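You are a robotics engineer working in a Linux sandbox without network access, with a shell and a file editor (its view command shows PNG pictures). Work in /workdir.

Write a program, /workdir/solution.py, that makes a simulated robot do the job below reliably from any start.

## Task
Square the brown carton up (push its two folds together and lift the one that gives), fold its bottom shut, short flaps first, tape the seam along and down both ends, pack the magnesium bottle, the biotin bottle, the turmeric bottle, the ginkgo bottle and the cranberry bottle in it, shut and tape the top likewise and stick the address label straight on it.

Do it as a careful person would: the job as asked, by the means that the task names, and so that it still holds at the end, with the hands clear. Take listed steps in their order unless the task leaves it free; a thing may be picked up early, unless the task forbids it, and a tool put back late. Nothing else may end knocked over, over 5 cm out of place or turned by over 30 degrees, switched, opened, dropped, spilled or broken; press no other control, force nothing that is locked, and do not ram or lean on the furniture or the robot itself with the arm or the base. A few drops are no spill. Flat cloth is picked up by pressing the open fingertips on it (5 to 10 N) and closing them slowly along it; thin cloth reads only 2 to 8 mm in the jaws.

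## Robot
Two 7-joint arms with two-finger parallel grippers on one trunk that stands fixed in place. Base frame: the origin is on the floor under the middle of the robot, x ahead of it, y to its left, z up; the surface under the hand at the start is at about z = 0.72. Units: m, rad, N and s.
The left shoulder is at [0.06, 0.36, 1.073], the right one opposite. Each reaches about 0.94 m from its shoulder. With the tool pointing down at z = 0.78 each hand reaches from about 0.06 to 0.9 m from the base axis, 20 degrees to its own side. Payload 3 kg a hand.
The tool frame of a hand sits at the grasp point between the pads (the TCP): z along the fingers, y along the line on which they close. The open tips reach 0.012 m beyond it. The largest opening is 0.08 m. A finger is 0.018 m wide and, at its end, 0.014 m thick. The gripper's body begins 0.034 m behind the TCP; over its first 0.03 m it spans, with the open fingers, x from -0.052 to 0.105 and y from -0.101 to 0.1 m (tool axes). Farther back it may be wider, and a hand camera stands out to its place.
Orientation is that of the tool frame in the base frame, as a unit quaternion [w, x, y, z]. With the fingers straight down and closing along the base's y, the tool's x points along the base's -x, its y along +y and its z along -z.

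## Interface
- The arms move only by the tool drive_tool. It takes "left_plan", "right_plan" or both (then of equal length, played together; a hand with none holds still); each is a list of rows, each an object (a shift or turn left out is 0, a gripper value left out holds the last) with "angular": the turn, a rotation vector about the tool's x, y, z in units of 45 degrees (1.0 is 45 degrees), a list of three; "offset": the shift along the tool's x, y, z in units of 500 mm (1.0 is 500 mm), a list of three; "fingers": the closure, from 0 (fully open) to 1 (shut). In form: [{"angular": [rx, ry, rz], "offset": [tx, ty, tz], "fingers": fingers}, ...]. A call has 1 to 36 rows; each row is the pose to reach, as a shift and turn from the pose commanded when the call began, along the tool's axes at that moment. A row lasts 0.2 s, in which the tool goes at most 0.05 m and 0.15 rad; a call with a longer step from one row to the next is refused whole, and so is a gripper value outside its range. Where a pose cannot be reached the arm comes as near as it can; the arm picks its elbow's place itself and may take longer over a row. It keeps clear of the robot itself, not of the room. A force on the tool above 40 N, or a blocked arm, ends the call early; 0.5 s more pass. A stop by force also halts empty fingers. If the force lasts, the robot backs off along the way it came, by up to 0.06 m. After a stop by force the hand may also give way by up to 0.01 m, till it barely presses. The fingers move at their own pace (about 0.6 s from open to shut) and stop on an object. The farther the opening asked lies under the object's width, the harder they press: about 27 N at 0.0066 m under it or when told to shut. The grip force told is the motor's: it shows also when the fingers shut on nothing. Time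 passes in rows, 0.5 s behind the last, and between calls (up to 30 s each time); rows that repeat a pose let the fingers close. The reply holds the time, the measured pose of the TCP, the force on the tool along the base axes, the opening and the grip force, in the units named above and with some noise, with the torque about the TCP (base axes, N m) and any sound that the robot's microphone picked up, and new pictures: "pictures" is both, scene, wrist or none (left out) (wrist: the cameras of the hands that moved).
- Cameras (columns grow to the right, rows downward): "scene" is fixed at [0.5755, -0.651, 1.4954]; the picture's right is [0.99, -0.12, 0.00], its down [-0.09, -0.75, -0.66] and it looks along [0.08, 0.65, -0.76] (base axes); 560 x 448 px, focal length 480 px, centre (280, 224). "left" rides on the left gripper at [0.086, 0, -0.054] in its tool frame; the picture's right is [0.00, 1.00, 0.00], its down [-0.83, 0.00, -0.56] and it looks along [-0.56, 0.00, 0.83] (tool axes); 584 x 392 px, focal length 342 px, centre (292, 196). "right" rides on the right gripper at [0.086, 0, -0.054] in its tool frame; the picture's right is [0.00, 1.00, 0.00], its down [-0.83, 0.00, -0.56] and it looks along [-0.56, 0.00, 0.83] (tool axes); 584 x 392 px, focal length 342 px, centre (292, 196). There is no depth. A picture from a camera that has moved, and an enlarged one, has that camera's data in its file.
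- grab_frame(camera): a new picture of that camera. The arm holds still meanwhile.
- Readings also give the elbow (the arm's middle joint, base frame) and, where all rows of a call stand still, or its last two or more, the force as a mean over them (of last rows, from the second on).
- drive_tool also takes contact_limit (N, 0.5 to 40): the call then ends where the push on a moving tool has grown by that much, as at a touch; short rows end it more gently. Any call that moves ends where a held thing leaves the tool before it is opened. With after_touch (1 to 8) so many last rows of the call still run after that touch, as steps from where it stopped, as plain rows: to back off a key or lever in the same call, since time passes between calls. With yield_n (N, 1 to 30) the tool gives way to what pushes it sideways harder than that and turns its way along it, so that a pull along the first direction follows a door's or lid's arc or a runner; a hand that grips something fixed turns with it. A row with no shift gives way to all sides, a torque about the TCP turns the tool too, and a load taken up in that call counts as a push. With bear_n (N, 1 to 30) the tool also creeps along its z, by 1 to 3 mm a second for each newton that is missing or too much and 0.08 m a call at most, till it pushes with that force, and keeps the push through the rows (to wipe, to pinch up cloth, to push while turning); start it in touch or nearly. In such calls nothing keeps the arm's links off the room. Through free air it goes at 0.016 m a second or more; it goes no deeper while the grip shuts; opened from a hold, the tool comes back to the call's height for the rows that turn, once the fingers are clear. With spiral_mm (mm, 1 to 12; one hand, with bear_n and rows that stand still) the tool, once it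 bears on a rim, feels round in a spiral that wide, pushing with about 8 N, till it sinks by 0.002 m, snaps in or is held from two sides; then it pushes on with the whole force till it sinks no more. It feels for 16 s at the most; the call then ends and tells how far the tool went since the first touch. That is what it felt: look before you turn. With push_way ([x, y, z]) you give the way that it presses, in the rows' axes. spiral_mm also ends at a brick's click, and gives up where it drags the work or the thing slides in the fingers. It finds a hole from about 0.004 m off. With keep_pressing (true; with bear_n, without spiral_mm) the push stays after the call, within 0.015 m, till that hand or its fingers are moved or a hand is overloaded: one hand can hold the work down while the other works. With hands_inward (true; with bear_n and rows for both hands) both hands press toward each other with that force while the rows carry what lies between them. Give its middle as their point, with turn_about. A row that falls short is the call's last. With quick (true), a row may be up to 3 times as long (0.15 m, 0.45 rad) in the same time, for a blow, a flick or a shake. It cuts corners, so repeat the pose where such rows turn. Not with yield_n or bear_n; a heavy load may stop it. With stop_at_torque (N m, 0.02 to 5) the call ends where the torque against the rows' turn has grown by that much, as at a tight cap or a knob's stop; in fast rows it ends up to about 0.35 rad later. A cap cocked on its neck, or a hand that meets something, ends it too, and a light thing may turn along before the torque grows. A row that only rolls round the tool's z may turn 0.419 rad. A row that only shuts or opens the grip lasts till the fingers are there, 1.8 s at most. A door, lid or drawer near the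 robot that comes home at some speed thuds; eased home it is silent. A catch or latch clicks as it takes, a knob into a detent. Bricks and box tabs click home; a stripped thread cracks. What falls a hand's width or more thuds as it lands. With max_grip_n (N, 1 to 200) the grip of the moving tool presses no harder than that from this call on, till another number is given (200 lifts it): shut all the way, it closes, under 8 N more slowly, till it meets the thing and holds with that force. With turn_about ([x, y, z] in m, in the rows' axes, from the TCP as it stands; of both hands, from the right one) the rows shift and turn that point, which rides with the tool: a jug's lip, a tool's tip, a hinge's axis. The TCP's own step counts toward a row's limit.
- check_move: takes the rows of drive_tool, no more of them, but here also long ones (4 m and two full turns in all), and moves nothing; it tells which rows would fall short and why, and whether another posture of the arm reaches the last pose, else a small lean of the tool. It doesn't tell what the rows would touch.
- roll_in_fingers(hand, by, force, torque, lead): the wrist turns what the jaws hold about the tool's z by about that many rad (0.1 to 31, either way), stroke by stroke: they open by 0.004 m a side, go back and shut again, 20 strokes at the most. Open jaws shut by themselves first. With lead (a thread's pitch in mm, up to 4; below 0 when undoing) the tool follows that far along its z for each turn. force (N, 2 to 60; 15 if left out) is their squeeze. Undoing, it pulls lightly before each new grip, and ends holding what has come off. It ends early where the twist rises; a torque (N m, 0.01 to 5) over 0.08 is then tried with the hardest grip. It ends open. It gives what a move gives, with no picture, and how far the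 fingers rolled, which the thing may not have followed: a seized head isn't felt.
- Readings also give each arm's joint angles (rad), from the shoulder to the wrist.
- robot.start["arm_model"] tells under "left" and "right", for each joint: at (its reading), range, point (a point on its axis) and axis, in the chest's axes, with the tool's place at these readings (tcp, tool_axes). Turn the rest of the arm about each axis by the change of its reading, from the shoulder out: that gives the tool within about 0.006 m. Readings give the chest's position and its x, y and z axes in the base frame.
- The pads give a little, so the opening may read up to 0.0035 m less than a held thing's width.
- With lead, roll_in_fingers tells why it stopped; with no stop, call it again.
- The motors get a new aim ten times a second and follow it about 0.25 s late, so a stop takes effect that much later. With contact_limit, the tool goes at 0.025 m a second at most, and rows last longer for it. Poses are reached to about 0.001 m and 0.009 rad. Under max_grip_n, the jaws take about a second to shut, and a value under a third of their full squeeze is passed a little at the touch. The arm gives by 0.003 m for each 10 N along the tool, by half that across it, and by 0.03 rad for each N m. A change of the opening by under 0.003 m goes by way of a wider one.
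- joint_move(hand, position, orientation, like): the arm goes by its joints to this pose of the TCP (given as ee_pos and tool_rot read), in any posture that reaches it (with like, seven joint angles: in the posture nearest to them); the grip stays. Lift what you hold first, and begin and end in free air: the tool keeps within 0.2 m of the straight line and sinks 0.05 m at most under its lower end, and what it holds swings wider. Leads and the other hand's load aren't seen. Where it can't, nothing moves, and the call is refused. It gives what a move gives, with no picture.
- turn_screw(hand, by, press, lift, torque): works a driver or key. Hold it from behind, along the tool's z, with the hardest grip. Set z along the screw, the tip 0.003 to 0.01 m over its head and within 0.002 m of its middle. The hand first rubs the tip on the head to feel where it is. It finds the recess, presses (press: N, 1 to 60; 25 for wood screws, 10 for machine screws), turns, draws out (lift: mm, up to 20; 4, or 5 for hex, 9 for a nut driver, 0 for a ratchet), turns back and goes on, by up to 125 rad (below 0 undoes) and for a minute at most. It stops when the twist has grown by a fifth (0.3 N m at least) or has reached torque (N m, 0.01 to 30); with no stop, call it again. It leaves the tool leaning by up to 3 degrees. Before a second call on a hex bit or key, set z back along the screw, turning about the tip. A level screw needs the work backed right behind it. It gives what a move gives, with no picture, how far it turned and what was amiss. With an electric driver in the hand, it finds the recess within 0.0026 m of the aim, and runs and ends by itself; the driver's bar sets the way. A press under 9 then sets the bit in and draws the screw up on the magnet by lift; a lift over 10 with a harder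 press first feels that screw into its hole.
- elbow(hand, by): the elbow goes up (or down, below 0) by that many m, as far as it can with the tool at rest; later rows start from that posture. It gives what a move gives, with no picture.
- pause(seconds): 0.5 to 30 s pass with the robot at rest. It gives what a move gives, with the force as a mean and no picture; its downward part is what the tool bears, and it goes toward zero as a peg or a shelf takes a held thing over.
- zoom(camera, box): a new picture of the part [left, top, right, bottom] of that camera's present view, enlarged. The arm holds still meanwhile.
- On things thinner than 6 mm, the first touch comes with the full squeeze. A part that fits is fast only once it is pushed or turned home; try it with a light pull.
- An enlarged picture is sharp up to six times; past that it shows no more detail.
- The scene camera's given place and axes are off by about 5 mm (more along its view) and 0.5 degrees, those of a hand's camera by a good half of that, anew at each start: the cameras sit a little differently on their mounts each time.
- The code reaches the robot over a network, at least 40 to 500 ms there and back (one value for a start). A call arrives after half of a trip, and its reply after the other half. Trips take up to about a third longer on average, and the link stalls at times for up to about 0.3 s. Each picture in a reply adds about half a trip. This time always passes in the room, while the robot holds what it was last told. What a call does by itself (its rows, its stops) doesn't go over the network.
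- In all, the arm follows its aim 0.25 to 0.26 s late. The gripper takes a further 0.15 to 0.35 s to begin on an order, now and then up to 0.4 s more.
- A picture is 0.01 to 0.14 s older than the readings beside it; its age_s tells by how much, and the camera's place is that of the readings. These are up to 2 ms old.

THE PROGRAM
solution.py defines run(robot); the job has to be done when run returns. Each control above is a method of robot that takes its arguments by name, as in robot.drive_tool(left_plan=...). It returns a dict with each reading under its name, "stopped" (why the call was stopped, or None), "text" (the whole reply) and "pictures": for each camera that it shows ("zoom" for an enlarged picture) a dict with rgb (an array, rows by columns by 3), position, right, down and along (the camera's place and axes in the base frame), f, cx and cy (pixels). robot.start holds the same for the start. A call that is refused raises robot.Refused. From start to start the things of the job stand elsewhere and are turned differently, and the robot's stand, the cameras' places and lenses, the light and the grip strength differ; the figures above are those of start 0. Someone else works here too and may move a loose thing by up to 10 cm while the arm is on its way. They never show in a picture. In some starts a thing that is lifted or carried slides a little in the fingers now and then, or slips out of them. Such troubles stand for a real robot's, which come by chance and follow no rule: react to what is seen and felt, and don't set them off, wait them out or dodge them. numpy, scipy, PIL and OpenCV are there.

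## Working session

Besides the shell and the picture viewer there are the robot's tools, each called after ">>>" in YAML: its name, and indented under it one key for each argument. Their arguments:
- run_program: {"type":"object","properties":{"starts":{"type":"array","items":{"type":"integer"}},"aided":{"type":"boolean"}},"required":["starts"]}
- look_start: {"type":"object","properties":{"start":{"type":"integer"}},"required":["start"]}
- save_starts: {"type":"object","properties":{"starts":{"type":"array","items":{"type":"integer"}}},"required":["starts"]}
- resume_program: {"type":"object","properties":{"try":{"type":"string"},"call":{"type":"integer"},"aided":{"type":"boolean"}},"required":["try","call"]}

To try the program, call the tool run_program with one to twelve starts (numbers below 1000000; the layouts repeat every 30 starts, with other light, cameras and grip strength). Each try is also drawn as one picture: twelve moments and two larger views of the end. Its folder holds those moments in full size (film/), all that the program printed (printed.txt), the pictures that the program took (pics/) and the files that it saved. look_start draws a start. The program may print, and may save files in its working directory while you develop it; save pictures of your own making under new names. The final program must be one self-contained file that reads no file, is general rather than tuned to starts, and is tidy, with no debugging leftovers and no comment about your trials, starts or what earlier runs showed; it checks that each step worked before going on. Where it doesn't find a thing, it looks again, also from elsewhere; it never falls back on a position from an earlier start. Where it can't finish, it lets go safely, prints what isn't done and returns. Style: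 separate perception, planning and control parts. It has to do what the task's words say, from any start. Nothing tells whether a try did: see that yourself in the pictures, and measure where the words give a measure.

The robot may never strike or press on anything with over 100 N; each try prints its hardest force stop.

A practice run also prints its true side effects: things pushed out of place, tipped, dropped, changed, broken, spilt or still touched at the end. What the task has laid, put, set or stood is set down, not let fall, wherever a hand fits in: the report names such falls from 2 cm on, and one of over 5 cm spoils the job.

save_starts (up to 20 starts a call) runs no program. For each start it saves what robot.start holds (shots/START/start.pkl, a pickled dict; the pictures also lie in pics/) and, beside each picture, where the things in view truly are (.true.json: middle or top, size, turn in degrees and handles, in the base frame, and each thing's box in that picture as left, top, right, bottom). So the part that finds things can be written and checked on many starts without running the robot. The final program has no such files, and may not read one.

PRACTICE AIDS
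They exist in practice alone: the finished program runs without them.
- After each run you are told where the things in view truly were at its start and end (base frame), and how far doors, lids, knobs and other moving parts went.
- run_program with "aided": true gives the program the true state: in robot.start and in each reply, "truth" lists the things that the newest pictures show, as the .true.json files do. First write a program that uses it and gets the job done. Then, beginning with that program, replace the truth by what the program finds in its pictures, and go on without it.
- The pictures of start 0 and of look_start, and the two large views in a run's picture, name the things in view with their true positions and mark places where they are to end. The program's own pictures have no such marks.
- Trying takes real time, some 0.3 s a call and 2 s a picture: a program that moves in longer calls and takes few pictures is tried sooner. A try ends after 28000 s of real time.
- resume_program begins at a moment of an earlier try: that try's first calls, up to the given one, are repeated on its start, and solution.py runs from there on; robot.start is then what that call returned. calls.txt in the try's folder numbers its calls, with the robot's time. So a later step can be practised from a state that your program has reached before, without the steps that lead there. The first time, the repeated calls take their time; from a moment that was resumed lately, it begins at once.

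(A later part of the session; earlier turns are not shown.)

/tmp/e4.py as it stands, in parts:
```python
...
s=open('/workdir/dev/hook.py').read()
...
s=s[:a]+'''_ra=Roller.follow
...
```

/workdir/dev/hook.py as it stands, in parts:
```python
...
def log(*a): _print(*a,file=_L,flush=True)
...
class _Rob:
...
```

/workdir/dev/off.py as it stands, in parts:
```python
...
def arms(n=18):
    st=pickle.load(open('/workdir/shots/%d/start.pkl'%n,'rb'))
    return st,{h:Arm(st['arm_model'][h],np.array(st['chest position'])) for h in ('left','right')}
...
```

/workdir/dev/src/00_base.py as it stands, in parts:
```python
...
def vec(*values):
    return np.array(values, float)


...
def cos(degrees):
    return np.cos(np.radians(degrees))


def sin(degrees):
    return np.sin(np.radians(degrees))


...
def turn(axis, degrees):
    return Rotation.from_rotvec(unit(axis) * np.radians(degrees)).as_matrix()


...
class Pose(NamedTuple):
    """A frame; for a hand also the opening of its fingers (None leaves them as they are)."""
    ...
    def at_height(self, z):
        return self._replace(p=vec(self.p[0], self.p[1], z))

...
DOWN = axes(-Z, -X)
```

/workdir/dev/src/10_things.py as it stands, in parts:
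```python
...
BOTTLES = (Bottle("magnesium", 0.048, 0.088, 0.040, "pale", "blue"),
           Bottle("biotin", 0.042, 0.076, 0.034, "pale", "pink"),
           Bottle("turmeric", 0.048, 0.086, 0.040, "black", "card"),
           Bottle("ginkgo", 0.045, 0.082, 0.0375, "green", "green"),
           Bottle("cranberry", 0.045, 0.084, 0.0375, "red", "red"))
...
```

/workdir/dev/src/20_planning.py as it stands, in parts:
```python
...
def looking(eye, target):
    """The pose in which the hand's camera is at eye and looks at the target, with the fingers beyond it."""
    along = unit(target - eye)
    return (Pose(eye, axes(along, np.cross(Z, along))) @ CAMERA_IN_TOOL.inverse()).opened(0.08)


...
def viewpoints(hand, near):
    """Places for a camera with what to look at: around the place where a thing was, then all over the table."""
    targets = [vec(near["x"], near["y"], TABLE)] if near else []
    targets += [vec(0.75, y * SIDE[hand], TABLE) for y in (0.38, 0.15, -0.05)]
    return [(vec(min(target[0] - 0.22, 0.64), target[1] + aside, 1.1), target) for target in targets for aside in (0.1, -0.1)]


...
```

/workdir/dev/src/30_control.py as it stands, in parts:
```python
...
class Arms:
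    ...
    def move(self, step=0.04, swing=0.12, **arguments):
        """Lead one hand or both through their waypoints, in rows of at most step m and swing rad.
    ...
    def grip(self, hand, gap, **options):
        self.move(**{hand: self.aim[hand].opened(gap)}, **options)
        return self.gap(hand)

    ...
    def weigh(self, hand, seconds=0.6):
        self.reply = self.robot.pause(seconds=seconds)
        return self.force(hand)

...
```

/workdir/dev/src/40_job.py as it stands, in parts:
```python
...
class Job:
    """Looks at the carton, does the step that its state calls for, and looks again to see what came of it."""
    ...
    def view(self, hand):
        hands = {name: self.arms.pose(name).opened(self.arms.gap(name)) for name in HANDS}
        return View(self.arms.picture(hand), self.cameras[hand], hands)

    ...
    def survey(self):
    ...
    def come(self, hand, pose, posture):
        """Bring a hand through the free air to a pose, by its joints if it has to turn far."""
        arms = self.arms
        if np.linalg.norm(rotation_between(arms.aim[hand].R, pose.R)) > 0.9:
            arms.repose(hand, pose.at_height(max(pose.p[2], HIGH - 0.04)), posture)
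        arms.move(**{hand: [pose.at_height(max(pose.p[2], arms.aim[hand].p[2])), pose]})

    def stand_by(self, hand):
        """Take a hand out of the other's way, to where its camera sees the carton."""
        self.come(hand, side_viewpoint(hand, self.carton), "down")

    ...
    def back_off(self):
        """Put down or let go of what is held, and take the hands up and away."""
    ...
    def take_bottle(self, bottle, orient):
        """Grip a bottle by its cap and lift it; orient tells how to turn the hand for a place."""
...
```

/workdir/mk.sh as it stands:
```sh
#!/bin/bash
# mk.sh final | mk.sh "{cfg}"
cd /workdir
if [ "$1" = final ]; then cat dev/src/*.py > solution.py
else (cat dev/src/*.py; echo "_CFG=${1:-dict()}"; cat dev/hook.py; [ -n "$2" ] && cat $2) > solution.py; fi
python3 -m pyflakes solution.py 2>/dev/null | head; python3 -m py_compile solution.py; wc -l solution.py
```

```bash
cd /workdir; sed -n 400,680p dev/src/40_job.py; cat dev/x_tape.py; cat dev/rk.py; cat lg.sh tr.sh; ls runs | tail -15
```

```text
        arms.grip("right", 0.028)
        arms.shift("right", -0.018 * grip.R[:, 0], step=0.004)
        if abs(arms.grip("right", 0.0) - 0.022) > 0.004:
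            arms.grip("right", 0.05)
            raise Trouble("the fingers did not catch the tape gun's handle")
        self.in_hand["right"] = "gun"
        self.gun_seat = find_gun_seat(self.view("right"), arms.pose("right"))
        arms.shift("right", 0.04 * Z, step=0.02)

    def put_gun(self, place):
        arms, grip = self.arms, place_of(place) @ GUN_GRIP
        if arms.aim["right"].R[2, 2] > -0.9:
            arms.move(right=[Pose(vec(0.5, -0.4, 1.1), gun_pose(0, 0, 90).R), Pose(vec(0.6, -0.43, 1.0), DOWN), grip.moved(0.08 * Z)])
        arms.move(right=[grip.moved(0.04 * Z), grip.moved(0.012 * Z)])
        arms.move(right=grip.moved(-0.008 * Z), step=0.004, contact_limit=3)
        arms.grip("right", 0.04)
        self.in_hand["right"], self.gun = None, place
        arms.move(right=[arms.aim["right"].moved(0.008 * grip.R[:, 0] + up * Z) for up in (0.003, 0.1)])

    def seal(self):
        """Press the two leaning long flaps down and tape them."""
        rim = rim_frame(self.carton)
        self.come("right", Pose(vec(0.55, -0.42, HIGH - 0.04), DOWN), "down")
        self.come("left", rim @ seam_hold(-0.045, 0, 0.065), "down")
        self.arms.move(left=rim @ seam_hold(-0.045, 0, 0), step=0.006)
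        self.arms.press("left", 20, 8)
        self.tape()

    def tape(self):
        """With the left hand holding the flaps shut, run the gun up the far end, along the seam and down the near end."""
        arms = self.arms
        end = "bottom" if self.carton["stance"] == UPSIDE_DOWN else "top"
        self.expect(**dict.fromkeys(FLAPS, 90.0))
        self.stand_by("right")
        self.glance("right")
        lid = lid_frame(self.carton)
        up, onto, along = tape_path()
        self.take_gun()
        arms.heard("rip")
        roller = self.hang_gun(lid, up[0])
        trim = roller.meet_wall(up[0])
        roller.follow(up, trim)
        trim = roller.follow(onto, trim)
        if not arms.heard("rip"):
            raise Trouble("the tape did not catch")
        here = arms.aim["left"]
        arms.lean_on("left", [here.moved(0.04 * Z), here.moved(vec(-0.01, 0.1, 0.07)),
                              Pose(here.p + vec(-0.01, 0.14, 0.07), pointing(-120, 60)), lid @ side_hold(0.04), lid @ side_hold(0)], 20)
        roller.follow(along, trim)
        x, z = along[-1][:2]
        arms.move(right=[roller.pose(x - 0.038, z, 65), roller.pose(x - 0.068, 0, 60)], step=0.01)
        arms.move(right=roller.pose(x - 0.068, 0.1, 40))
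        self.put_gun(self.gun_home if end == "top" else self.gun)
        arms.shift("left", vec(0, 0.05, 0.08))
        self.inspect_tape(end)

    def hang_gun(self, lid, start):
        """Bring the gun, hanging, before the far wall; allow for how it has shifted in the fingers on the way."""
        arms = self.arms
        above = lid @ gun_pose(start.x + 0.028, 0.08, 0)
        arms.move(right=[arms.aim["right"]._replace(p=vec(0.68, -0.45, above.p[2] - 0.07)),
                         Pose(vec(0.7, -0.4, above.p[2] - 0.03), pointing(90, 90)), above.moved(vec(-0.015, -0.16, 0))])
        seat = find_gun_seat(self.view("right"), arms.pose("right"))
        change = {name: seat[name] - self.gun_seat[name] if seat and self.gun_seat else 0.0 for name in ("aside", "sink", "pivot")}
        if abs(change["pivot"]) > 25:
            raise Trouble("the tape gun has turned in the fingers")
        roller = Roller(arms, lid, seat_shift(change))
        arms.move(right=[roller.pose(start.x + out, z, 0) for out, z in ((0.028, 0.03), (0.028, start.z), (0.014, start.z))])
        return roller

    def inspect_tape(self, end):
        self.part_hands()
        poses = seam_viewpoints(self.carton)
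        for hand in HANDS:
            self.come(hand, poses[hand], "looking back")
        views = [self.view(hand) for hand in HANDS]
        if not self.recognise(views, [self.carton]):
            raise Trouble("the carton cannot be made out")
        bare = bare_parts_of_seam(views, self.carton)
        if bare:
            print(f"The {end} has no tape " + " and ".join(bare))
        elif min(self.carton[flap] for flap in HANDS) < 60:
            print(f"The {end} has not stayed shut")
        else:
            self.sealed.add(end)

    # ------------------------------------------------------------------------------------- packing

    def spread_flaps(self):
        """Bend the long top flaps outward till they stay level, out of the hand's way."""
        arms, rim = self.arms, rim_frame(self.carton)
        first = {hand: -self.carton[hand] - 14 for hand in HANDS}
        ways = {hand: [rim @ long_flap_spread(hand, angle) for angle in (*np.linspace(first[hand], 168, 14), 148, 128, 108, 88, 70)]
                for hand in HANDS}
        for hand in HANDS:
            self.come(hand, ways[hand][0].moved(vec(0, 0.1 * SIDE[hand], 0.1)), "across")
        arms.move(**{hand: [way[0].moved(0.05 * Z), way[0]] for hand, way in ways.items()})
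        self.expect(left=-92.0, right=-92.0)
        arms.move(**ways, step=0.007)

    def take_bottle(self, bottle, orient):
        """Grip a bottle by its cap and lift it; orient tells how to turn the hand for a place."""
        arms = self.arms
        for _ in range(4):
            believed = self.bottles[bottle.name]
            grip = cap_grip(bottle, believed, orient(believed))
            self.come("left", grip.moved(0.1 * Z).opened(0.08), "down")
            place = find_bottle([self.view("left")], bottle, believed)
            self.bottles[bottle.name] = place or self.seek_bottle(bottle, believed)
            if place and not astray(place, believed, 0.012, 1):
                break
        else:
            raise Trouble(f"the {bottle.name} bottle is not found from above")
        grip = cap_grip(bottle, place, grip.R)
        arms.move(left=grip.moved(0.03 * Z).opened(bottle.cap_width + 0.022))
        arms.move(left=grip, step=0.01)
        if abs(arms.grip("left", 0.0) - bottle.cap_width + 0.001) > 0.003:
            arms.grip("left", 0.07)
            raise Trouble(f"the fingers did not catch the {bottle.name} bottle")
        self.in_hand["left"] = grip
        arms.move(left=grip.at_height(CARRY_HEIGHT), step=0.025)

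    def put_bottle(self, pose):
        arms = self.arms
        arms.move(left=[pose.at_height(CARRY_HEIGHT), pose.moved(0.012 * Z)], step=0.03)
        arms.move(left=pose.moved(-0.008 * Z), step=0.004, contact_limit=3)
        arms.grip("left", arms.gap("left") + 0.007)
        self.in_hand["left"] = None
        arms.move(left=arms.aim["left"].at_height(CARRY_HEIGHT))

    def move_bottle_aside(self, bottle):
        others = [place for name, place in self.bottles.items() if name != bottle.name]
        spot = bottle_spot(others, self.bare_table, self.table_edge)
        self.take_bottle(bottle, reaching)
        self.put_bottle(cap_grip(bottle, spot, self.arms.aim["left"].R))
        self.bottles[bottle.name] = spot

    def pack(self):
        arms = self.arms
        self.stand_by("right")
        for bottle in BOTTLES:
            if bottle.name in self.packed:
                continue
            x, y, yaw, lean = PACKING[bottle.name]
            held = turn(Y, -lean) @ DOWN
            self.take_bottle(bottle, lambda place: held)
            rim = rim_frame(self.carton)
            arms.move(left=Pose(rim.point(vec(0, 0.2, 0)), turn(Z, yaw / 2) @ held).at_height(CARRY_HEIGHT))
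            arms.move(left=arms.aim["left"]._replace(R=rim.R @ turn(Z, yaw) @ held))
            self.glance("right")
            rim = rim_frame(self.carton)
            slot = (rim @ Pose(vec(x, y, 0), turn(Z, yaw) @ held)).at_height(CARTON_FLOOR + bottle.height - 0.001)
            self.put_bottle(slot)
            self.packed.append(bottle.name)
            del self.bottles[bottle.name]
            arms.move(left=[Pose(rim.point(vec(0, 0.2, 0)), R).at_height(CARRY_HEIGHT) for R in (turn(Z, yaw / 2) @ DOWN, DOWN)])

    # ------------------------------------------------------------------------------------- the top

    def shut_top(self):
        """Fold the short flaps down and the long ones over them; one hand always presses, so the carton stays put."""
        arms, carton, rim = self.arms, self.carton, rim_frame(self.carton)

        def bring_over(hand, x, gap):
            way = [rim @ long_flap_lift(hand, angle, x, gap) for angle in np.linspace(carton[hand] - 12, 86, 20)]
            outside = way[0].moved(0.038 * SIDE[hand] * rim.R[:, 1])
            arms.move(**{hand: [arms.aim[hand].moved(vec(0, 0.03 * SIDE[hand], 0.04)), outside.moved(0.07 * Z), outside, way[0]]})
            arms.move(**{hand: way}, step=0.01)

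        def fold_short(hand, end, gap, radius):
            way = [rim @ short_flap_push(hand, end, angle, gap, radius) for angle in np.linspace(-15, 92, 13)]
            arms.move(**{hand: [arms.aim[hand].at_height(way[0].p[2] + 0.05), way[0].moved(0.05 * Z), way[0]]})
            arms.move(**{hand: way}, step=0.008)
            arms.press(hand, 14)

        for hand in HANDS:
            self.come(hand, rim @ Pose(vec(0, 0.17 * SIDE[hand], 0.12), from_side(hand, 40), 0.0), "from the side")
        self.expect(far=88.0, near=88.0, right=45.0, left=13.0)
        if min(carton["far"], carton["near"]) <= 55:
            hold = rim @ tip_at(vec(-0.02, 0.066, 0), from_side("left", 40), 0.04, -1)
            arms.lean_on("left", [hold.moved(0.05 * Z), hold], 14)
            fold_short("right", 1, 0.0, 0.05)
            fold_short("left", -1, 0.08, 0.066)
        bring_over("right", 0.085, 0.0)
        arms.press("right", 14)
        if carton["left"] < 0:
            bring_over("left", -0.03, 0.06)
            arms.move(left=[rim @ long_flap_lift("left", angle, -0.03, 0.06) for angle in (75, 55, 35, 15, -5)], step=0.015)
        way = [rim @ seam_sweep(angle) for angle in np.linspace(-10, 86, 11)]
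        arms.move(left=[arms.aim["left"].moved(vec(-0.02, 0.03, 0.07)), Pose(way[0].p + vec(-0.02, 0.04, 0.09), pointing(-120, 60)),
                        way[0].moved(0.06 * Z), way[0]])
        arms.move(left=way, step=0.01)
        arms.press("left", 20)
        arms.move(right=[arms.aim["right"].moved(vec(0, -0.04, 0.05)), arms.aim["right"]._replace(p=vec(0.64, -0.38, HIGH - 0.04))])
        self.expected = []
        self.tape()

    def label_on_lid(self):
        """Look at the carton from the right, and find the label on its lid."""
        self.stand_by("right")
        views = [self.view("right")]
        if not self.recognise(views, [self.carton]):
            raise Trouble("the carton cannot be made out")
        return find_label(views, lid_frame(self.carton).p[2], self.carton["yaw"] + np.arange(-88, 90, 4), self.carton)

    def stick_label(self):
        label = self.label_on_lid()
        if label is None:
            self.take_label()
            self.lay_label()
            self.stand_by("left")
            label = self.label_on_lid()
            if label is None:
                raise Trouble("the label is not on the lid")
        self.press_label(label)
        label = self.label_on_lid()
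        if label is None:
            raise Trouble("the label has not stayed on the lid")
        if abs(wrap(label["yaw"] - self.carton["yaw"], 90)) > 8:
            raise GiveUp("the label sticks askew")
        self.labelled = True

    def take_label(self):
        """Pinch the label's free end and draw it off the feeder."""
        arms = self.arms
        self.label = self.seek("label", lambda views: find_label(views, LABEL_ON_FEEDER, np.arange(-60, 61, 4)), "left", self.label)
        pinch, feeder = label_pinch(self.label), place_of(self.label)
        self.come("left", pinch.moved(-0.07 * pinch.R[:, 2]), "forward")
        arms.move(left=pinch, step=0.02)
        arms.grip("left", 0.0)
        arms.move(left=[pinch.opened(None).moved(feeder.R @ vec(-back, 0, up))
                        for back, up in ((0.02, 0.005), (0.06, 0.015), (0.11, 0.03), (0.14, 0.08))], step=0.01)
        arms.move(left=arms.aim["left"].at_height(0.99), step=0.03)

    def lay_label(self):
        arms = self.arms
        self.glance("right")
        way = [lid_frame(self.carton) @ label_lay(*angles)
               for angles in ((52, 32), (45, 34), (35, 37), (25, 40), (15, 44), (7, 48), (1, 48))]
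        arms.move(left=[way[0].at_height(0.99), way[0].moved(0.03 * Z)], step=0.03)
        arms.move(left=way, step=0.01)
        arms.grip("left", 0.012)
        back = -place_of(self.carton).R[:, 0]
        arms.shift("left", 0.05 * back + 0.005 * Z, step=0.005)
        arms.shift("left", 0.03 * back + 0.15 * Z)

    def press_label(self, label):
        """Dab the label down all over with the right fingertips."""
        arms = self.arms
        dabs = [place_of(label, label["z"]) @ tip_at(vec(x, y, 0), DOWN, 0.0) for x in (0, 0.038, -0.038) for y in (-0.018, 0.018)]
        self.stand_by("left")
        self.come("right", dabs[0].moved(0.02 * Z), "down")
        for dab in dabs:
            arms.move(right=[arms.aim["right"].at_height(dab.p[2] + 0.012), dab.moved(0.012 * Z)], step=0.02)
            if not arms.move(right=dab.moved(-0.006 * Z), step=0.003, contact_limit=3):
                raise Trouble("the fingers did not meet the lid")
            arms.move(right=[arms.aim["right"]] * 5, bear_n=8)
        arms.shift("right", 0.1 * Z)

    def undone(self):
        """The parts of the job that are not known to be done."""
        parts = [("squaring the carton", self.carton is not None and self.carton["stance"] != LYING),
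                 ("shutting and taping the bottom", "bottom" in self.sealed),
                 *((f"packing the {bottle.name} bottle", bottle.name in self.packed) for bottle in BOTTLES),
                 ("shutting and taping the top", "top" in self.sealed), ("sticking the label on", self.labelled)]
        return [name for name, done in parts if not done]


def run(robot):
    job = Job(robot)
    try:
        job.run()
    except (GiveUp, Trouble) as reason:
        print("Giving up:", reason)
        job.back_off()
    undone = job.undone()
    print("Not done: " + "; ".join(undone) if undone else "The carton is packed, taped and labelled.")

def run(robot):
    global _R
    _R=_Rob(robot); s=Job(_R); s.__dict__.update(_rich(_pk.load(open('/workdir/runs/067_start9/state156.pkl','rb')))); arms=s.arms; _R.n=176
    s.carton.update(x=0.658,y=-0.122,yaw=1.0,left=90,right=90); lid=lid_frame(s.carton); x0=tape_path()[0][0].x
    arms.move(right=[lid@gun_pose(x0+0.03,-0.048,0),lid@gun_pose(x0+0.03,0.08,0),(lid@gun_pose(x0+0.01,0.08,0)).moved(-0.16*Y)])
    find_gun_seat(s.view('right'),arms.pose('right'))
    s.put_gun({**s.gun,'x':s.gun['x']+0.0})
    s.tape(); log(s.sealed)
# offline reach with the new sources
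import pickle,glob
_g={}
exec(open('/workdir/dev/off.py').read(),_g)
exec(open('/workdir/dev/pt.py').read())
_st,ARM=_g['arms'](18)
def opts(hand,poses,n=12):
    if isinstance(poses,Pose): poses=[poses]
    _g['options'](ARM[hand],[(p.p,p.R) for p in poses],n)
def follow(hand,poses,posture):
    q=np.array(POSTURES[posture][hand] if isinstance(posture,str) else posture,float); a=ARM[hand]; out=[]
    for p in poses:
        q,e=a.ik(p.p,p.R,q,n=60,centre=0.02); m=np.minimum(q-a.lim[:,0],a.lim[:,1]-q); out.append((round(e,3),round(m.min(),2),int(m.argmin())+1))
    return out,q.round(2)
def loadv(run,n):
    d=pickle.load(open('/workdir/runs/%s/v%03d.pkl'%(run,n),'rb')); cam=Camera(d['hand']); cam.grey=d['grey']; cam.mount=d['mount']
    p,R,_=d['told']; pic=dict(position=p,right=R[:,0],down=R[:,1],along=R[:,2],f=d['f'],cx=d['c'][0]+.5,cy=d['c'][1]+.5,rgb=np.array(Image.open('/workdir/runs/%s/v%03d.png'%(run,n))))
    v=View(pic,cam,{h:Pose(*t) for h,t in d['hands'].items()}); v.d=d; return v
#!/bin/bash
# compact log: lg.sh rundir
grep -v -e "^  find_bottle 8" -e "^  find_label 8" -e "^  find_gun 8" /workdir/runs/$1/log.txt | sed -e 's/ bbf=.*//; s/ bw=.*//; s/ btf=.*//; s/ wall [0-9]*//; s/upside down/UD/; s/right=/r/; s/far=/f/; s/left=/l/; s/near=/n/; s/corner=/c/; s/ bottle//' | cut -c1-${2:-170}
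#!/bin/bash
awk -v a=$2 -v b=$3 '$1>=a && $1<=b' /workdir/runs/$1/trace.txt | sed 's/ q\[[^]]*\]//g; s/drive //; s/roll_along:[0-9]*/ra/; s/heard: //; s/stopped in row/STOP/; s/(\(left\|right\) hand): //; s/  */ /g; s/\[ /[/g; s/ \]/]/g' | cut -c1-${4:-110}
066_start2
066_start3
067_start0
067_start10
067_start2
067_start3
067_start4
067_start5
067_start6
067_start7
067_start8
067_start9
068_start9
069_start9
070_start9
```

```bash
cd /workdir; cat dev/ed.py; ./lg.sh 067_start4 150 | tail -22; grep -n "left the\|leaves\|slip" runs/067_start4/trace.txt runs/067_start0/trace.txt runs/067_start6/trace.txt runs/066_start1/trace.txt 2>/dev/null | cut -c1-260; ls runs/067_start4 | tail -40 | tr '\n' ' '
```

```text
import re
def sub(f,a,b,n=1):
    f='/workdir/dev/src/'+f; s=open(f).read(); assert s.count(a)>=1,(f,a[:60]); 
    if n==1: assert s.count(a)==1,('multi',a[:60])
    open(f,'w').write(s.replace(a,b))
def redef(f,name,text):
    """replace a top-level function or a method"""
    f='/workdir/dev/src/'+f; s=open(f).read()
    m=list(re.finditer(r'^( *)def %s\(.*?(?=^\1(def |class |@|# -|[A-Z_]+(, [A-Z_]+)* = )|^(def |class )|\Z)'%name,s,re.S|re.M)); assert len(m)==1,(name,len(m)); m=m[0]
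    old=m.group(0); tail=old[len(old.rstrip('\n')):]
    open(f,'w').write(s[:m.start()]+(text.strip('\n')+tail if text else '')+s[m.end():])
B,T,P,L,C,J='00_base.py','10_things.py','15_perception.py','20_planning.py','30_control.py','40_job.py'
  see 341 upright x=0.632 y=-0.125 yaw=-2 c92 r-87 f1 l-87 n-0 sup 0.94 err [ 1. -1.  0.] 0 fbf=90 ftf=-87 lbf=90 lw=88 rbf=90 rw=88
  find_bottle 348 ginkgo x=0.749 y=0.254 yaw=0 err [2. 0.]
  TEXT 353 pack:1594 heard: thud
  TEXT 354 pack:1595 stopped in row 3 (left hand): the held thing left the tool; the commanded pose is now the measured one
PRINT Trying again: stopped in row 3 (left hand): the held thing left the tool; the commanded pose is now the measured one
  see 360 upright x=0.633 y=-0.124 yaw=-2 c92 r-86 f1 l-87 n-1 sup 0.91 err [ 1. -0.  0.] -0
STEP pack call 360 t=630
  find_bottle 363 ginkgo None [0.649, 0.088, 0.761]
  find_bottle 367 ginkgo x=0.650 y=0.088 yaw=0 err [1. 0.]
  find_bottle 369 ginkgo x=0.651 y=0.088 yaw=0 err [ 2. -0.]
  TEXT 375 pack:1595 heard: thud stopped in row 13 (left hand): the held thing left the tool; the commanded pose is now the measured one
PRINT Trying again: stopped in row 13 (left hand): the held thing left the tool; the commanded pose is now the measured one
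  see 382 upright x=0.633 y=-0.124 yaw=-2 c92 r-86 f1 l-87 n-2 sup 0.90 err [ 1. -0.  0.] 0
STEP pack call 382 t=666
  find_bottle 385 ginkgo x=0.592 y=0.088 yaw=0 err [-2.  2.]
  find_bottle 387 ginkgo x=0.578 y=0.084 yaw=0 err [-16.  -2.]
  find_bottle 389 ginkgo x=0.578 y=0.082 yaw=0 err [-16.  -4.]
PRINT Trying again: the fingers did not catch the ginkgo
  see 399 upright x=0.636 y=-0.132 yaw=-0 c92 r-86 f1 l-85 n0 sup 0.89 err [ 1. -1.  0.] -0
STEP pack call 399 t=687
STOPPED by dev
END t=687 calls 399
runs/067_start4/trace.txt:307:354 623 drive pack:1595 L [0.639 0.075 0.95 ] F[0.5 0.7 0.1] g0.0001 q[ 0.1  0.4  0.4  1.9 -0.   0.8 -1.2] | stopped in row 3 (left hand): the held thing left the tool; the commanded pose is now the measured one
runs/067_start4/trace.txt:322:375 657 drive pack:1595 L [0.64  0.076 0.95 ] F[ 0.4 -0.3 -0.2] g0.0003 q[-0.4  0.7  1.   1.7 -0.5  1.2 -2.1] | heard: thud stopped in row 13 (left hand): the held thing left the tool; the commanded pose is now the measured one
runs/067_start0/trace.txt:327:380 664 drive take_bottle:1567 L [0.585 0.172 0.942] F[-0.3  0.3 -0.2] g0.0000 q[ 0.3  0.2  0.   2.3 -0.1  0.6  0.4] | heard: thud, thud, thud stopped in row 6 (left hand): the held thing left the tool; the commanded pose is now t
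runs/067_start6/trace.txt:387:449 870 drive tape:1486 R [ 0.69  -0.45   0.969] F[-1.3 -1.1  3. ] g0.0001 q[-0.1  0.4 -0.1  1.8  0.   0.9 -0.3] | stopped in row 7 (right hand): the held thing left the tool; the commanded pose is now the measured one
runs/066_start1/trace.txt:578:647 1100 drive tape:1467 R [ 0.802 -0.116  0.984] F[ 0.9 -0.4 -0.1] g0.0001 q[0.  1.  0.  1.2 1.6 1.5 1. ] | heard: thud stopped in row 8 (right hand): the held thing left the tool; the commanded pose is now the measured one
v306.pkl v306.png v313.pkl v313.png v320.pkl v320.png v327.pkl v327.png v334.pkl v334.png v341.pkl v341.png v348.pkl v348.png v359.pkl v359.png v360.pkl v360.png v363.pkl v363.png v365.pkl v365.png v367.pkl v367.png v369.pkl v369.png v381.pkl v381.png v382.pkl v382.png v385.pkl v385.png v387.pkl v387.png v389.pkl v389.png v398.pkl v398.png v399.pkl v399.png 
```

```bash
cd /workdir; cp -r dev/src dev/src_bak3; cat > dev/x_knock.py <<'E'

def run(robot):
    global _R
    _R=_Rob(robot); s=Job(_R); arms=s.arms; s.survey(); s.stand_by('right')
    rng=np.random.default_rng(int(s.carton['x']*1e4))
    for b in [BOTTLES[i] for i in rng.permutation(5)[:4]]:
        try:
            s.take_bottle(b,reaching)
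            R=turn((cos(a:=rng.uniform(0,360)),sin(a),0),rng.uniform(22,30))@DOWN
            p=vec(rng.uniform(.66,.76),rng.uniform(.08,.26),.95)
            arms.move(left=Pose(p,R)); arms.move(left=Pose(p,R).at_height(0.90)); arms.grip('left',.08); s.in_hand['left']=None
            arms.move(left=Pose(p,DOWN).at_height(1.0)); arms.weigh('left',3); s.view('left')
            log('DROP',b.name,p,[(n,t) for n,t in _R.truth.items() if n.startswith(b.name)])
        except (Trouble,GiveUp) as e: log('TR',e); s.back_off()
    for x,y in((.72,.1),(.72,.24)):
        for eye,target in viewpoints('left',dict(x=x,y=y))[:2]:
            s.come('left',looking(eye,target),'down'); s.view('left')
    for b in BOTTLES:
        t=_R.truth.get(b.name+' bottle')
        if t and t['centre'][2]>.7:
            try: s.come('left',Pose(vec(*t['centre'][:2],.905),DOWN,.08),'down'); s.view('left')
            except Trouble as e: log('TR',e)
    log('END',_R.n,_R.t)
E
./mk.sh "dict()" dev/x_knock.py
```

```text
1910 solution.py
```

>>> run_program:
  starts: [13,14,2,3,15,8]
  aided: true

```text
start 13: the program ran to its end; ended at 114 s after 74 calls; force stops 0; side effects: order magnesium on the floor; order biotin was dropped, not set down; order turmeric was dropped, not set down; biotin bottle was let fall 11 cm into its place; turmeric bottle was let fall 10 cm into its place; picture: runs/071_start13/film.png
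truly, at the start (base frame, m): brown carton middle [0.735, -0.06, 0.722], turned -90.0 degrees; magnesium bottle middle [0.625, 0.125, 0.764], turned -80.0 degrees; brown carton inside top [0.685, -0.06, 0.798], turned -90.0 degrees; biotin bottle middle [0.655, 0.21, 0.758], turned -105.0 degrees; turmeric bottle middle [0.715, 0.125, 0.763], turned -65.0 degrees; ginkgo bottle middle [0.755, 0.21, 0.761], turned -90.0 degrees; cranberry bottle middle [0.805, 0.125, 0.762], turned -98.0 degrees; address label middle [0.93, 0.165, 0.795], turned -90.0 degrees; brown carton back bottom flap middle [0.641, -0.21, 0.731], turned to 0.0 degrees (shut 90.0, open 0.0); brown carton right bottom flap middle [0.645, -0.24, 0.724], turned to -0.0 degrees (shut 90.0, open 0.0); display hook middle [0.721, 0.363, 0.755], turned -90.0 degrees; display hook middle [0.721, 0.415, 0.755], turned -90.0 degrees; stand post middle [0.815, 0.375, 0.809], turned -90.0 degrees; display hook middle [0.721, 0.467, 0.755], turned -90.0 degrees; brown carton back wall middle [0.735, -0.21, 0.731], turned to 178.0 degrees (shut 90.0, open 0.0); stand post middle [0.815, 0.455, 0.809], turned -90.0 degrees
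truly, at the end (base frame, m): brown carton middle [0.735, -0.061, 0.722], turned -90.0 degrees; magnesium bottle middle [0.508, 0.097, 0.024], turned 67.0 degrees; brown carton inside top [0.686, -0.061, 0.798], turned -90.0 degrees; biotin bottle middle [0.703, 0.076, 0.741], turned -114.0 degrees; turmeric bottle middle [0.694, 0.132, 0.763], turned -64.0 degrees; ginkgo bottle middle [0.755, 0.21, 0.761], turned -90.0 degrees; cranberry bottle middle [0.612, 0.207, 0.743], turned -78.0 degrees; address label middle [0.93, 0.165, 0.795], turned -90.0 degrees; display hook middle [0.721, 0.363, 0.755], turned -90.0 degrees; stand post middle [0.815, 0.375, 0.809], turned -90.0 degrees; display hook middle [0.721, 0.415, 0.755], turned -90.0 degrees; brown carton left bottom flap middle [0.646, -0.031, 0.728], turned to 0.4 degrees (shut 90.0, open 0.0); parts holder middle [0.755, 0.415, 0.742], turned -90.0 degrees; brown carton left wall middle [0.736, -0.031, 0.728], turned to 2.0 degrees (shut 90.0, open 0.0); display hook middle [0.721, 0.467, 0.755], turned -90.0 degrees; brown carton front bottom flap middle [0.642, -0.061, 0.722], turned to 0.0 degrees (shut 90.0, open 0.0)
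truly, parts that move: brown carton back bottom flap turns from 90 (shut) to 0 (open) degrees: 0 at the start, 0 to 0 on the way, 0 at the end; brown carton right bottom flap turns from 90 (shut) to 0 (open) degrees: -0 at the start, -0 to -0 on the way, -0 at the end; brown carton back wall turns from 90 (shut) to 0 (open) degrees: 178 at the start, 178 to 178 on the way, 178 at the end; brown carton left bottom flap turns from 90 (shut) to 0 (open) degrees: 0 at the start, 0 to 0.4 on the way, 0.4 at the end; brown carton front bottom flap turns from 90 (shut) to 0 (open) degrees: 0 at the start, 0 to 0 on the way, 0 at the end; brown carton right wall turns from 90 (shut) to 0 (open) degrees: 2 at the start, 2 to 2 on the way, 2 at the end; brown carton left wall turns from 90 (shut) to 0 (open) degrees: 2 at the start, 2 to 2 on the way, 2 at the end; brown carton left top flap turns from 90 (shut) to 0 (open) degrees: 0 at the start, 0 to 0 on the way, 0 at the end

start 14: the program ran to its end; ended at 117 s after 81 calls; force stops 0; side effects: order magnesium was dropped, not set down; order biotin was dropped, not set down; magnesium bottle was let fall 11 cm into its place; biotin bottle was let fall 10 cm into its place; picture: runs/071_start14/film.png
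truly, at the start (base frame, m): brown carton middle [0.735, -0.06, 0.722], turned -90.0 degrees; magnesium bottle middle [0.625, 0.125, 0.764], turned -80.0 degrees; brown carton inside top [0.685, -0.06, 0.798], turned -90.0 degrees; biotin bottle middle [0.655, 0.21, 0.758], turned -105.0 degrees; turmeric bottle middle [0.715, 0.125, 0.763], turned -65.0 degrees; ginkgo bottle middle [0.755, 0.21, 0.761], turned -90.0 degrees; cranberry bottle middle [0.805, 0.125, 0.762], turned -98.0 degrees; address label middle [0.93, 0.165, 0.795], turned -90.0 degrees; brown carton back bottom flap middle [0.641, -0.21, 0.731], turned to 0.0 degrees (shut 90.0, open 0.0); brown carton right bottom flap middle [0.645, -0.24, 0.724], turned to -0.0 degrees (shut 90.0, open 0.0); display hook middle [0.721, 0.363, 0.755], turned -90.0 degrees; brown carton back wall middle [0.735, -0.21, 0.731], turned to 178.0 degrees (shut 90.0, open 0.0); brown carton right wall middle [0.735, -0.24, 0.724], turned to 2.0 degrees (shut 90.0, open 0.0); stand post middle [0.815, 0.375, 0.809], turned -90.0 degrees; display hook middle [0.721, 0.415, 0.755], turned -90.0 degrees; brown carton front bottom flap middle [0.641, -0.06, 0.722], turned to 0.0 degrees (shut 90.0, open 0.0)
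truly, at the end (base frame, m): brown carton middle [0.735, -0.06, 0.722], turned -90.0 degrees; magnesium bottle middle [0.745, 0.056, 0.749], turned -43.0 degrees; brown carton inside top [0.685, -0.06, 0.798], turned -90.0 degrees; biotin bottle middle [0.639, 0.239, 0.758], turned 156.0 degrees; turmeric bottle middle [0.636, 0.06, 0.744], turned -91.0 degrees; ginkgo bottle middle [0.755, 0.212, 0.761], turned -92.0 degrees; cranberry bottle middle [0.807, 0.123, 0.762], turned -97.0 degrees; address label middle [0.93, 0.165, 0.795], turned -90.0 degrees; label feeder middle [0.956, 0.165, 0.757], turned -90.0 degrees; brown carton left top flap middle [0.825, -0.03, 0.728], turned to 0.0 degrees (shut 90.0, open 0.0); brown carton left wall middle [0.735, -0.03, 0.728], turned to 2.0 degrees (shut 90.0, open 0.0); brown carton front top flap middle [0.829, -0.06, 0.722], turned to 0.0 degrees (shut 90.0, open 0.0); stand post middle [0.815, 0.375, 0.809], turned -90.0 degrees; brown carton left bottom flap middle [0.645, -0.03, 0.728], turned to 0.0 degrees (shut 90.0, open 0.0); display hook middle [0.721, 0.363, 0.755], turned -90.0 degrees; brown carton front bottom flap middle [0.641, -0.06, 0.722], turned to 0.0 degrees (shut 90.0, open 0.0)
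truly, parts that move: brown carton back bottom flap turns from 90 (shut) to 0 (open) degrees: 0 at the start, 0 to 0 on the way, 0 at the end; brown carton right bottom flap turns from 90 (shut) to 0 (open) degrees: -0 at the start, -0 to -0 on the way, -0 at the end; brown carton back wall turns from 90 (shut) to 0 (open) degrees: 178 at the start, 178 to 178 on the way, 178 at the end; brown carton right wall turns from 90 (shut) to 0 (open) degrees: 2 at the start, 2 to 2 on the way, 2 at the end; brown carton front bottom flap turns from 90 (shut) to 0 (open) degrees: 0 at the start, 0 to 0 on the way, 0 at the end; brown carton left bottom flap turns from 90 (shut) to 0 (open) degrees: 0 at the start, 0 to 0 on the way, 0 at the end; brown carton left wall turns from 90 (shut) to 0 (open) degrees: 2 at the start, 2 to 2 on the way, 2 at the end; brown carton left top flap turns from 90 (shut) to 0 (open) degrees: 0 at the start, 0 to 0 on the way, 0 at the end

start 2: the program ran to its end; ended at 114 s after 76 calls; force stops 0; side effects: order magnesium was dropped, not set down; order turmeric was dropped, not set down; magnesium bottle was let fall 12 cm into its place; turmeric bottle was let fall 12 cm into its place; picture: runs/071_start2/film.png
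truly, at the start (base frame, m): brown carton middle [0.678, -0.104, 0.722], turned -78.0 degrees; magnesium bottle middle [0.615, 0.063, 0.764], turned -92.0 degrees; brown carton inside top [0.63, -0.114, 0.798], turned -78.0 degrees; biotin bottle middle [0.603, 0.211, 0.758], turned -71.0 degrees; turmeric bottle middle [0.709, 0.122, 0.763], turned -57.0 degrees; ginkgo bottle middle [0.621, 0.134, 0.761], turned -86.0 degrees; cranberry bottle middle [0.788, 0.145, 0.762], turned -99.0 degrees; address label middle [0.926, 0.218, 0.795], turned -77.0 degrees; brown carton back bottom flap middle [0.617, -0.269, 0.731], turned to 0.0 degrees (shut 90.0, open 0.0); brown carton right bottom flap middle [0.627, -0.298, 0.724], turned to -0.0 degrees (shut 90.0, open 0.0); brown carton front bottom flap middle [0.587, -0.123, 0.722], turned to 0.0 degrees (shut 90.0, open 0.0); brown carton left bottom flap middle [0.584, -0.093, 0.728], turned to 0.0 degrees (shut 90.0, open 0.0); brown carton back wall middle [0.709, -0.25, 0.731], turned to 178.0 degrees (shut 90.0, open 0.0); brown carton right wall middle [0.715, -0.28, 0.724], turned to 2.0 degrees (shut 90.0, open 0.0); brown carton left wall middle [0.672, -0.074, 0.728], turned to 2.0 degrees (shut 90.0, open 0.0); display hook middle [0.721, 0.363, 0.755], turned -90.0 degrees
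truly, at the end (base frame, m): magnesium bottle middle [0.763, 0.182, 0.744], turned -57.0 degrees; brown carton inside top [0.63, -0.114, 0.798], turned -78.0 degrees; biotin bottle middle [0.653, 0.16, 0.741], turned 96.0 degrees; turmeric bottle middle [0.657, 0.024, 0.746], turned -34.0 degrees; ginkgo bottle middle [0.733, 0.319, 0.742], turned 99.0 degrees; cranberry bottle middle [0.79, 0.143, 0.762], turned -99.0 degrees; address label middle [0.926, 0.218, 0.795], turned -77.0 degrees; label feeder middle [0.951, 0.224, 0.757], turned -77.0 degrees; stand post middle [0.815, 0.375, 0.809], turned -90.0 degrees; brown carton left top flap middle [0.76, -0.056, 0.728], turned to 0.0 degrees (shut 90.0, open 0.0); display hook middle [0.721, 0.363, 0.755], turned -90.0 degrees; brown carton front top flap middle [0.77, -0.084, 0.722], turned to 0.0 degrees (shut 90.0, open 0.0); brown carton left wall middle [0.672, -0.074, 0.728], turned to 2.0 degrees (shut 90.0, open 0.0); display hook middle [0.721, 0.415, 0.755], turned -90.0 degrees; parts holder middle [0.755, 0.415, 0.742], turned -90.0 degrees; stand post middle [0.815, 0.455, 0.809], turned -90.0 degrees
truly, parts that move: brown carton back bottom flap turns from 90 (shut) to 0 (open) degrees: 0 at the start, 0 to 0 on the way, 0 at the end; brown carton right bottom flap turns from 90 (shut) to 0 (open) degrees: -0 at the start, -0 to -0 on the way, -0 at the end; brown carton front bottom flap turns from 90 (shut) to 0 (open) degrees: 0 at the start, 0 to 0 on the way, 0 at the end; brown carton left bottom flap turns from 90 (shut) to 0 (open) degrees: 0 at the start, 0 to 0 on the way, 0 at the end; brown carton back wall turns from 90 (shut) to 0 (open) degrees: 178 at the start, 178 to 178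 on the way, 178 at the end; brown carton right wall turns from 90 (shut) to 0 (open) degrees: 2 at the start, 2 to 2 on the way, 2 at the end; brown carton left wall turns from 90 (shut) to 0 (open) degrees: 2 at the start, 2 to 2 on the way, 2 at the end; brown carton left top flap turns from 90 (shut) to 0 (open) degrees: 0 at the start, 0 to 0 on the way, 0 at the end

start 3: the program ran to its end; ended at 115 s after 79 calls; force stops 0; side effects: order magnesium was dropped, not set down; order turmeric was dropped, not set down; magnesium bottle was let fall 5 cm into its place; turmeric bottle was let fall 8 cm into its place; picture: runs/071_start3/film.png
truly, at the start (base frame, m): brown carton middle [0.701, -0.097, 0.722], turned -100.0 degrees; magnesium bottle middle [0.617, 0.143, 0.764], turned -88.0 degrees; brown carton inside top [0.652, -0.088, 0.798], turned -100.0 degrees; biotin bottle middle [0.625, 0.22, 0.758], turned -115.0 degrees; turmeric bottle middle [0.733, 0.113, 0.763], turned -68.0 degrees; ginkgo bottle middle [0.73, 0.216, 0.761], turned -88.0 degrees; cranberry bottle middle [0.838, 0.04, 0.762], turned -92.0 degrees; address label middle [0.936, 0.243, 0.795], turned -58.0 degrees; brown carton back bottom flap middle [0.584, -0.229, 0.731], turned to 0.0 degrees (shut 90.0, open 0.0); brown carton back wall middle [0.677, -0.244, 0.731], turned to 178.0 degrees (shut 90.0, open 0.0); brown carton front bottom flap middle [0.609, -0.081, 0.722], turned to 0.0 degrees (shut 90.0, open 0.0); brown carton back top flap middle [0.769, -0.26, 0.731], turned to 0.0 degrees (shut 90.0, open 0.0); brown carton left bottom flap middle [0.618, -0.052, 0.728], turned to 0.0 degrees (shut 90.0, open 0.0); brown carton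 left wall middle [0.706, -0.067, 0.728], turned to 2.0 degrees (shut 90.0, open 0.0); display hook middle [0.721, 0.363, 0.755], turned -90.0 degrees; brown carton front top flap middle [0.794, -0.112, 0.722], turned to 0.0 degrees (shut 90.0, open 0.0)
truly, at the end (base frame, m): brown carton middle [0.701, -0.097, 0.722], turned -100.0 degrees; magnesium bottle middle [0.617, 0.145, 0.764], turned -85.0 degrees; brown carton inside top [0.652, -0.088, 0.798], turned -100.0 degrees; biotin bottle middle [0.608, 0.244, 0.758], turned -106.0 degrees; turmeric bottle middle [0.692, 0.185, 0.744], turned 30.0 degrees; ginkgo bottle middle [0.73, 0.216, 0.761], turned -88.0 degrees; cranberry bottle middle [0.837, 0.041, 0.762], turned -97.0 degrees; address label middle [0.936, 0.243, 0.795], turned -58.0 degrees; brown carton left top flap middle [0.795, -0.082, 0.728], turned to 0.0 degrees (shut 90.0, open 0.0); brown carton left wall middle [0.706, -0.067, 0.728], turned to 2.0 degrees (shut 90.0, open 0.0); brown carton front top flap middle [0.794, -0.112, 0.722], turned to 0.0 degrees (shut 90.0, open 0.0); label feeder middle [0.958, 0.257, 0.757], turned -58.0 degrees; brown carton left bottom flap middle [0.618, -0.052, 0.728], turned to 0.0 degrees (shut 90.0, open 0.0); brown carton front bottom flap middle [0.609, -0.081, 0.722], turned to 0.0 degrees (shut 90.0, open 0.0); stand post middle [0.815, 0.375, 0.809], turned -90.0 degrees; display hook middle [0.721, 0.363, 0.755], turned -90.0 degrees
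truly, parts that move: brown carton back bottom flap turns from 90 (shut) to 0 (open) degrees: 0 at the start, 0 to 0 on the way, 0 at the end; brown carton back wall turns from 90 (shut) to 0 (open) degrees: 178 at the start, 178 to 178 on the way, 178 at the end; brown carton front bottom flap turns from 90 (shut) to 0 (open) degrees: 0 at the start, 0 to 0 on the way, 0 at the end; brown carton back top flap turns from 90 (shut) to 0 (open) degrees: 0 at the start, 0 to 0 on the way, 0 at the end; brown carton left bottom flap turns from 90 (shut) to 0 (open) degrees: 0 at the start, 0 to 0 on the way, 0 at the end; brown carton left wall turns from 90 (shut) to 0 (open) degrees: 2 at the start, 2 to 2 on the way, 2 at the end; brown carton front top flap turns from 90 (shut) to 0 (open) degrees: 0 at the start, 0 to 0 on the way, 0 at the end; brown carton left top flap turns from 90 (shut) to 0 (open) degrees: 0 at the start, 0 to 0 on the way, 0 at the end

start 15: the program ran to its end; ended at 111 s after 72 calls; force stops 0; side effects: order biotin was dropped, not set down; order ginkgo was dropped, not set down; biotin bottle was let fall 9 cm into its place; ginkgo bottle was let fall 12 cm into its place; picture: runs/071_start15/film.png
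truly, at the start (base frame, m): brown carton middle [0.735, -0.06, 0.722], turned -90.0 degrees; magnesium bottle middle [0.625, 0.125, 0.764], turned -80.0 degrees; brown carton inside top [0.685, -0.06, 0.798], turned -90.0 degrees; biotin bottle middle [0.655, 0.21, 0.758], turned -105.0 degrees; turmeric bottle middle [0.715, 0.125, 0.763], turned -65.0 degrees; ginkgo bottle middle [0.755, 0.21, 0.761], turned -90.0 degrees; cranberry bottle middle [0.805, 0.125, 0.762], turned -98.0 degrees; address label middle [0.93, 0.165, 0.795], turned -90.0 degrees; brown carton back bottom flap middle [0.641, -0.21, 0.731], turned to 0.0 degrees (shut 90.0, open 0.0); brown carton right bottom flap middle [0.645, -0.24, 0.724], turned to -0.0 degrees (shut 90.0, open 0.0); display hook middle [0.721, 0.363, 0.755], turned -90.0 degrees; brown carton back wall middle [0.735, -0.21, 0.731], turned to 178.0 degrees (shut 90.0, open 0.0); brown carton right wall middle [0.735, -0.24, 0.724], turned to 2.0 degrees (shut 90.0, open 0.0); stand post middle [0.815, 0.375, 0.809], turned -90.0 degrees; display hook middle [0.721, 0.415, 0.755], turned -90.0 degrees; brown carton front bottom flap middle [0.641, -0.06, 0.722], turned to 0.0 degrees (shut 90.0, open 0.0)
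truly, at the end (base frame, m): brown carton middle [0.735, -0.06, 0.722], turned -90.0 degrees; magnesium bottle middle [0.625, 0.125, 0.764], turned -80.0 degrees; brown carton inside top [0.685, -0.06, 0.798], turned -90.0 degrees; biotin bottle middle [0.854, 0.088, 0.741], turned -95.0 degrees; turmeric bottle middle [0.656, 0.274, 0.744], turned -31.0 degrees; ginkgo bottle middle [0.781, 0.187, 0.743], turned -164.0 degrees; cranberry bottle middle [0.864, 0.211, 0.743], turned -1.0 degrees; address label middle [0.93, 0.165, 0.795], turned -90.0 degrees; label feeder middle [0.956, 0.165, 0.757], turned -90.0 degrees; stand post middle [0.815, 0.375, 0.809], turned -90.0 degrees; display hook middle [0.721, 0.363, 0.755], turned -90.0 degrees; stand post middle [0.815, 0.455, 0.809], turned -90.0 degrees; display hook middle [0.721, 0.415, 0.755], turned -90.0 degrees; parts holder middle [0.755, 0.415, 0.742], turned -90.0 degrees; brown carton left top flap middle [0.825, -0.03, 0.728], turned to 0.0 degrees (shut 90.0, open 0.0); brown carton left wall middle [0.735, -0.03, 0.728], turned to 2.0 degrees (shut 90.0, open 0.0)
truly, parts that move: brown carton back bottom flap turns from 90 (shut) to 0 (open) degrees: 0 at the start, 0 to 0 on the way, 0 at the end; brown carton right bottom flap turns from 90 (shut) to 0 (open) degrees: -0 at the start, -0 to -0 on the way, -0 at the end; brown carton back wall turns from 90 (shut) to 0 (open) degrees: 178 at the start, 178 to 178 on the way, 178 at the end; brown carton right wall turns from 90 (shut) to 0 (open) degrees: 2 at the start, 2 to 2 on the way, 2 at the end; brown carton front bottom flap turns from 90 (shut) to 0 (open) degrees: 0 at the start, 0 to 0 on the way, 0 at the end; brown carton left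 bottom flap turns from 90 (shut) to 0 (open) degrees: 0 at the start, 0 to 0 on the way, 0 at the end; brown carton left wall turns from 90 (shut) to 0 (open) degrees: 2 at the start, 2 to 2 on the way, 2 at the end; brown carton left top flap turns from 90 (shut) to 0 (open) degrees: 0 at the start, 0 to 0 on the way, 0 at the end

start 8: the program ran to its end; ended at 113 s after 74 calls; force stops 0; side effects: order magnesium was dropped, not set down; order turmeric was dropped, not set down; order ginkgo was dropped, not set down; magnesium bottle was let fall 10 cm into its place; turmeric bottle was let fall 10 cm into its place; ginkgo bottle was let fall 11 cm into its place; picture: runs/071_start8/film.png
truly, at the start (base frame, m): brown carton middle [0.704, -0.089, 0.722], turned -96.0 degrees; magnesium bottle middle [0.6, 0.138, 0.764], turned -98.0 degrees; brown carton inside top [0.655, -0.084, 0.798], turned -96.0 degrees; biotin bottle middle [0.618, 0.222, 0.758], turned -91.0 degrees; turmeric bottle middle [0.677, 0.09, 0.763], turned -30.0 degrees; ginkgo bottle middle [0.736, 0.253, 0.761], turned -81.0 degrees; cranberry bottle middle [0.768, 0.13, 0.762], turned -61.0 degrees; address label middle [0.925, 0.161, 0.795], turned -115.0 degrees; display hook middle [0.721, 0.363, 0.755], turned -90.0 degrees; stand post middle [0.815, 0.375, 0.809], turned -90.0 degrees; display hook middle [0.721, 0.415, 0.755], turned -90.0 degrees; stand post middle [0.815, 0.455, 0.809], turned -90.0 degrees; brown carton back bottom flap middle [0.596, -0.229, 0.731], turned to 0.0 degrees (shut 90.0, open 0.0); display hook middle [0.721, 0.467, 0.755], turned -90.0 degrees; brown carton right bottom flap middle [0.597, -0.259, 0.724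], turned to -0.0 degrees (shut 90.0, open 0.0); brown carton back wall middle [0.69, -0.238, 0.731], turned to 178.0 degrees (shut 90.0, open 0.0)
truly, at the end (base frame, m): brown carton middle [0.704, -0.089, 0.722], turned -96.0 degrees; magnesium bottle middle [0.827, 0.167, 0.744], turned -139.0 degrees; brown carton inside top [0.655, -0.084, 0.798], turned -96.0 degrees; biotin bottle middle [0.618, 0.222, 0.758], turned -91.0 degrees; turmeric bottle middle [0.634, 0.089, 0.763], turned -30.0 degrees; ginkgo bottle middle [0.738, 0.182, 0.743], turned -30.0 degrees; cranberry bottle middle [0.82, 0.022, 0.743], turned -110.0 degrees; address label middle [0.925, 0.161, 0.795], turned -115.0 degrees; brown carton left top flap middle [0.797, -0.068, 0.728], turned to 0.2 degrees (shut 90.0, open 0.0); brown carton left wall middle [0.707, -0.059, 0.728], turned to 2.0 degrees (shut 90.0, open 0.0); label feeder middle [0.948, 0.15, 0.757], turned -115.0 degrees; brown carton front top flap middle [0.797, -0.098, 0.722], turned to 0.0 degrees (shut 90.0, open 0.0); brown carton left bottom flap middle [0.617, -0.05, 0.728], turned to 0.0 degrees (shut 90.0, open 0.0); brown carton front bottom flap middle [0.611, -0.08, 0.722], turned to 0.0 degrees (shut 90.0, open 0.0); brown carton back top flap middle [0.783, -0.247, 0.731], turned to 0.0 degrees (shut 90.0, open 0.0); stand post middle [0.815, 0.375, 0.809], turned -90.0 degrees
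truly, parts that move: brown carton back bottom flap turns from 90 (shut) to 0 (open) degrees: 0 at the start, 0 to 0 on the way, 0 at the end; brown carton right bottom flap turns from 90 (shut) to 0 (open) degrees: -0 at the start, -0 to -0 on the way, -0 at the end; brown carton back wall turns from 90 (shut) to 0 (open) degrees: 178 at the start, 178 to 178 on the way, 178 at the end; brown carton left bottom flap turns from 90 (shut) to 0 (open) degrees: 0 at the start, 0 to 0 on the way, 0 at the end; brown carton right wall turns from 90 (shut) to 0 (open) degrees: 2 at the start, 2 to 2 on the way, 2 at the end; brown carton front bottom flap turns from 90 (shut) to 0 (open) degrees: 0 at the start, 0 to 0 on the way, 0 at the end; brown carton left wall turns from 90 (shut) to 0 (open) degrees: 2 at the start, 2 to 2 on the way, 2 at the end; brown carton back top flap turns from 90 (shut) to 0 (open) degrees: 0 at the start, 0 to 0 on the way, 0 at the end
```

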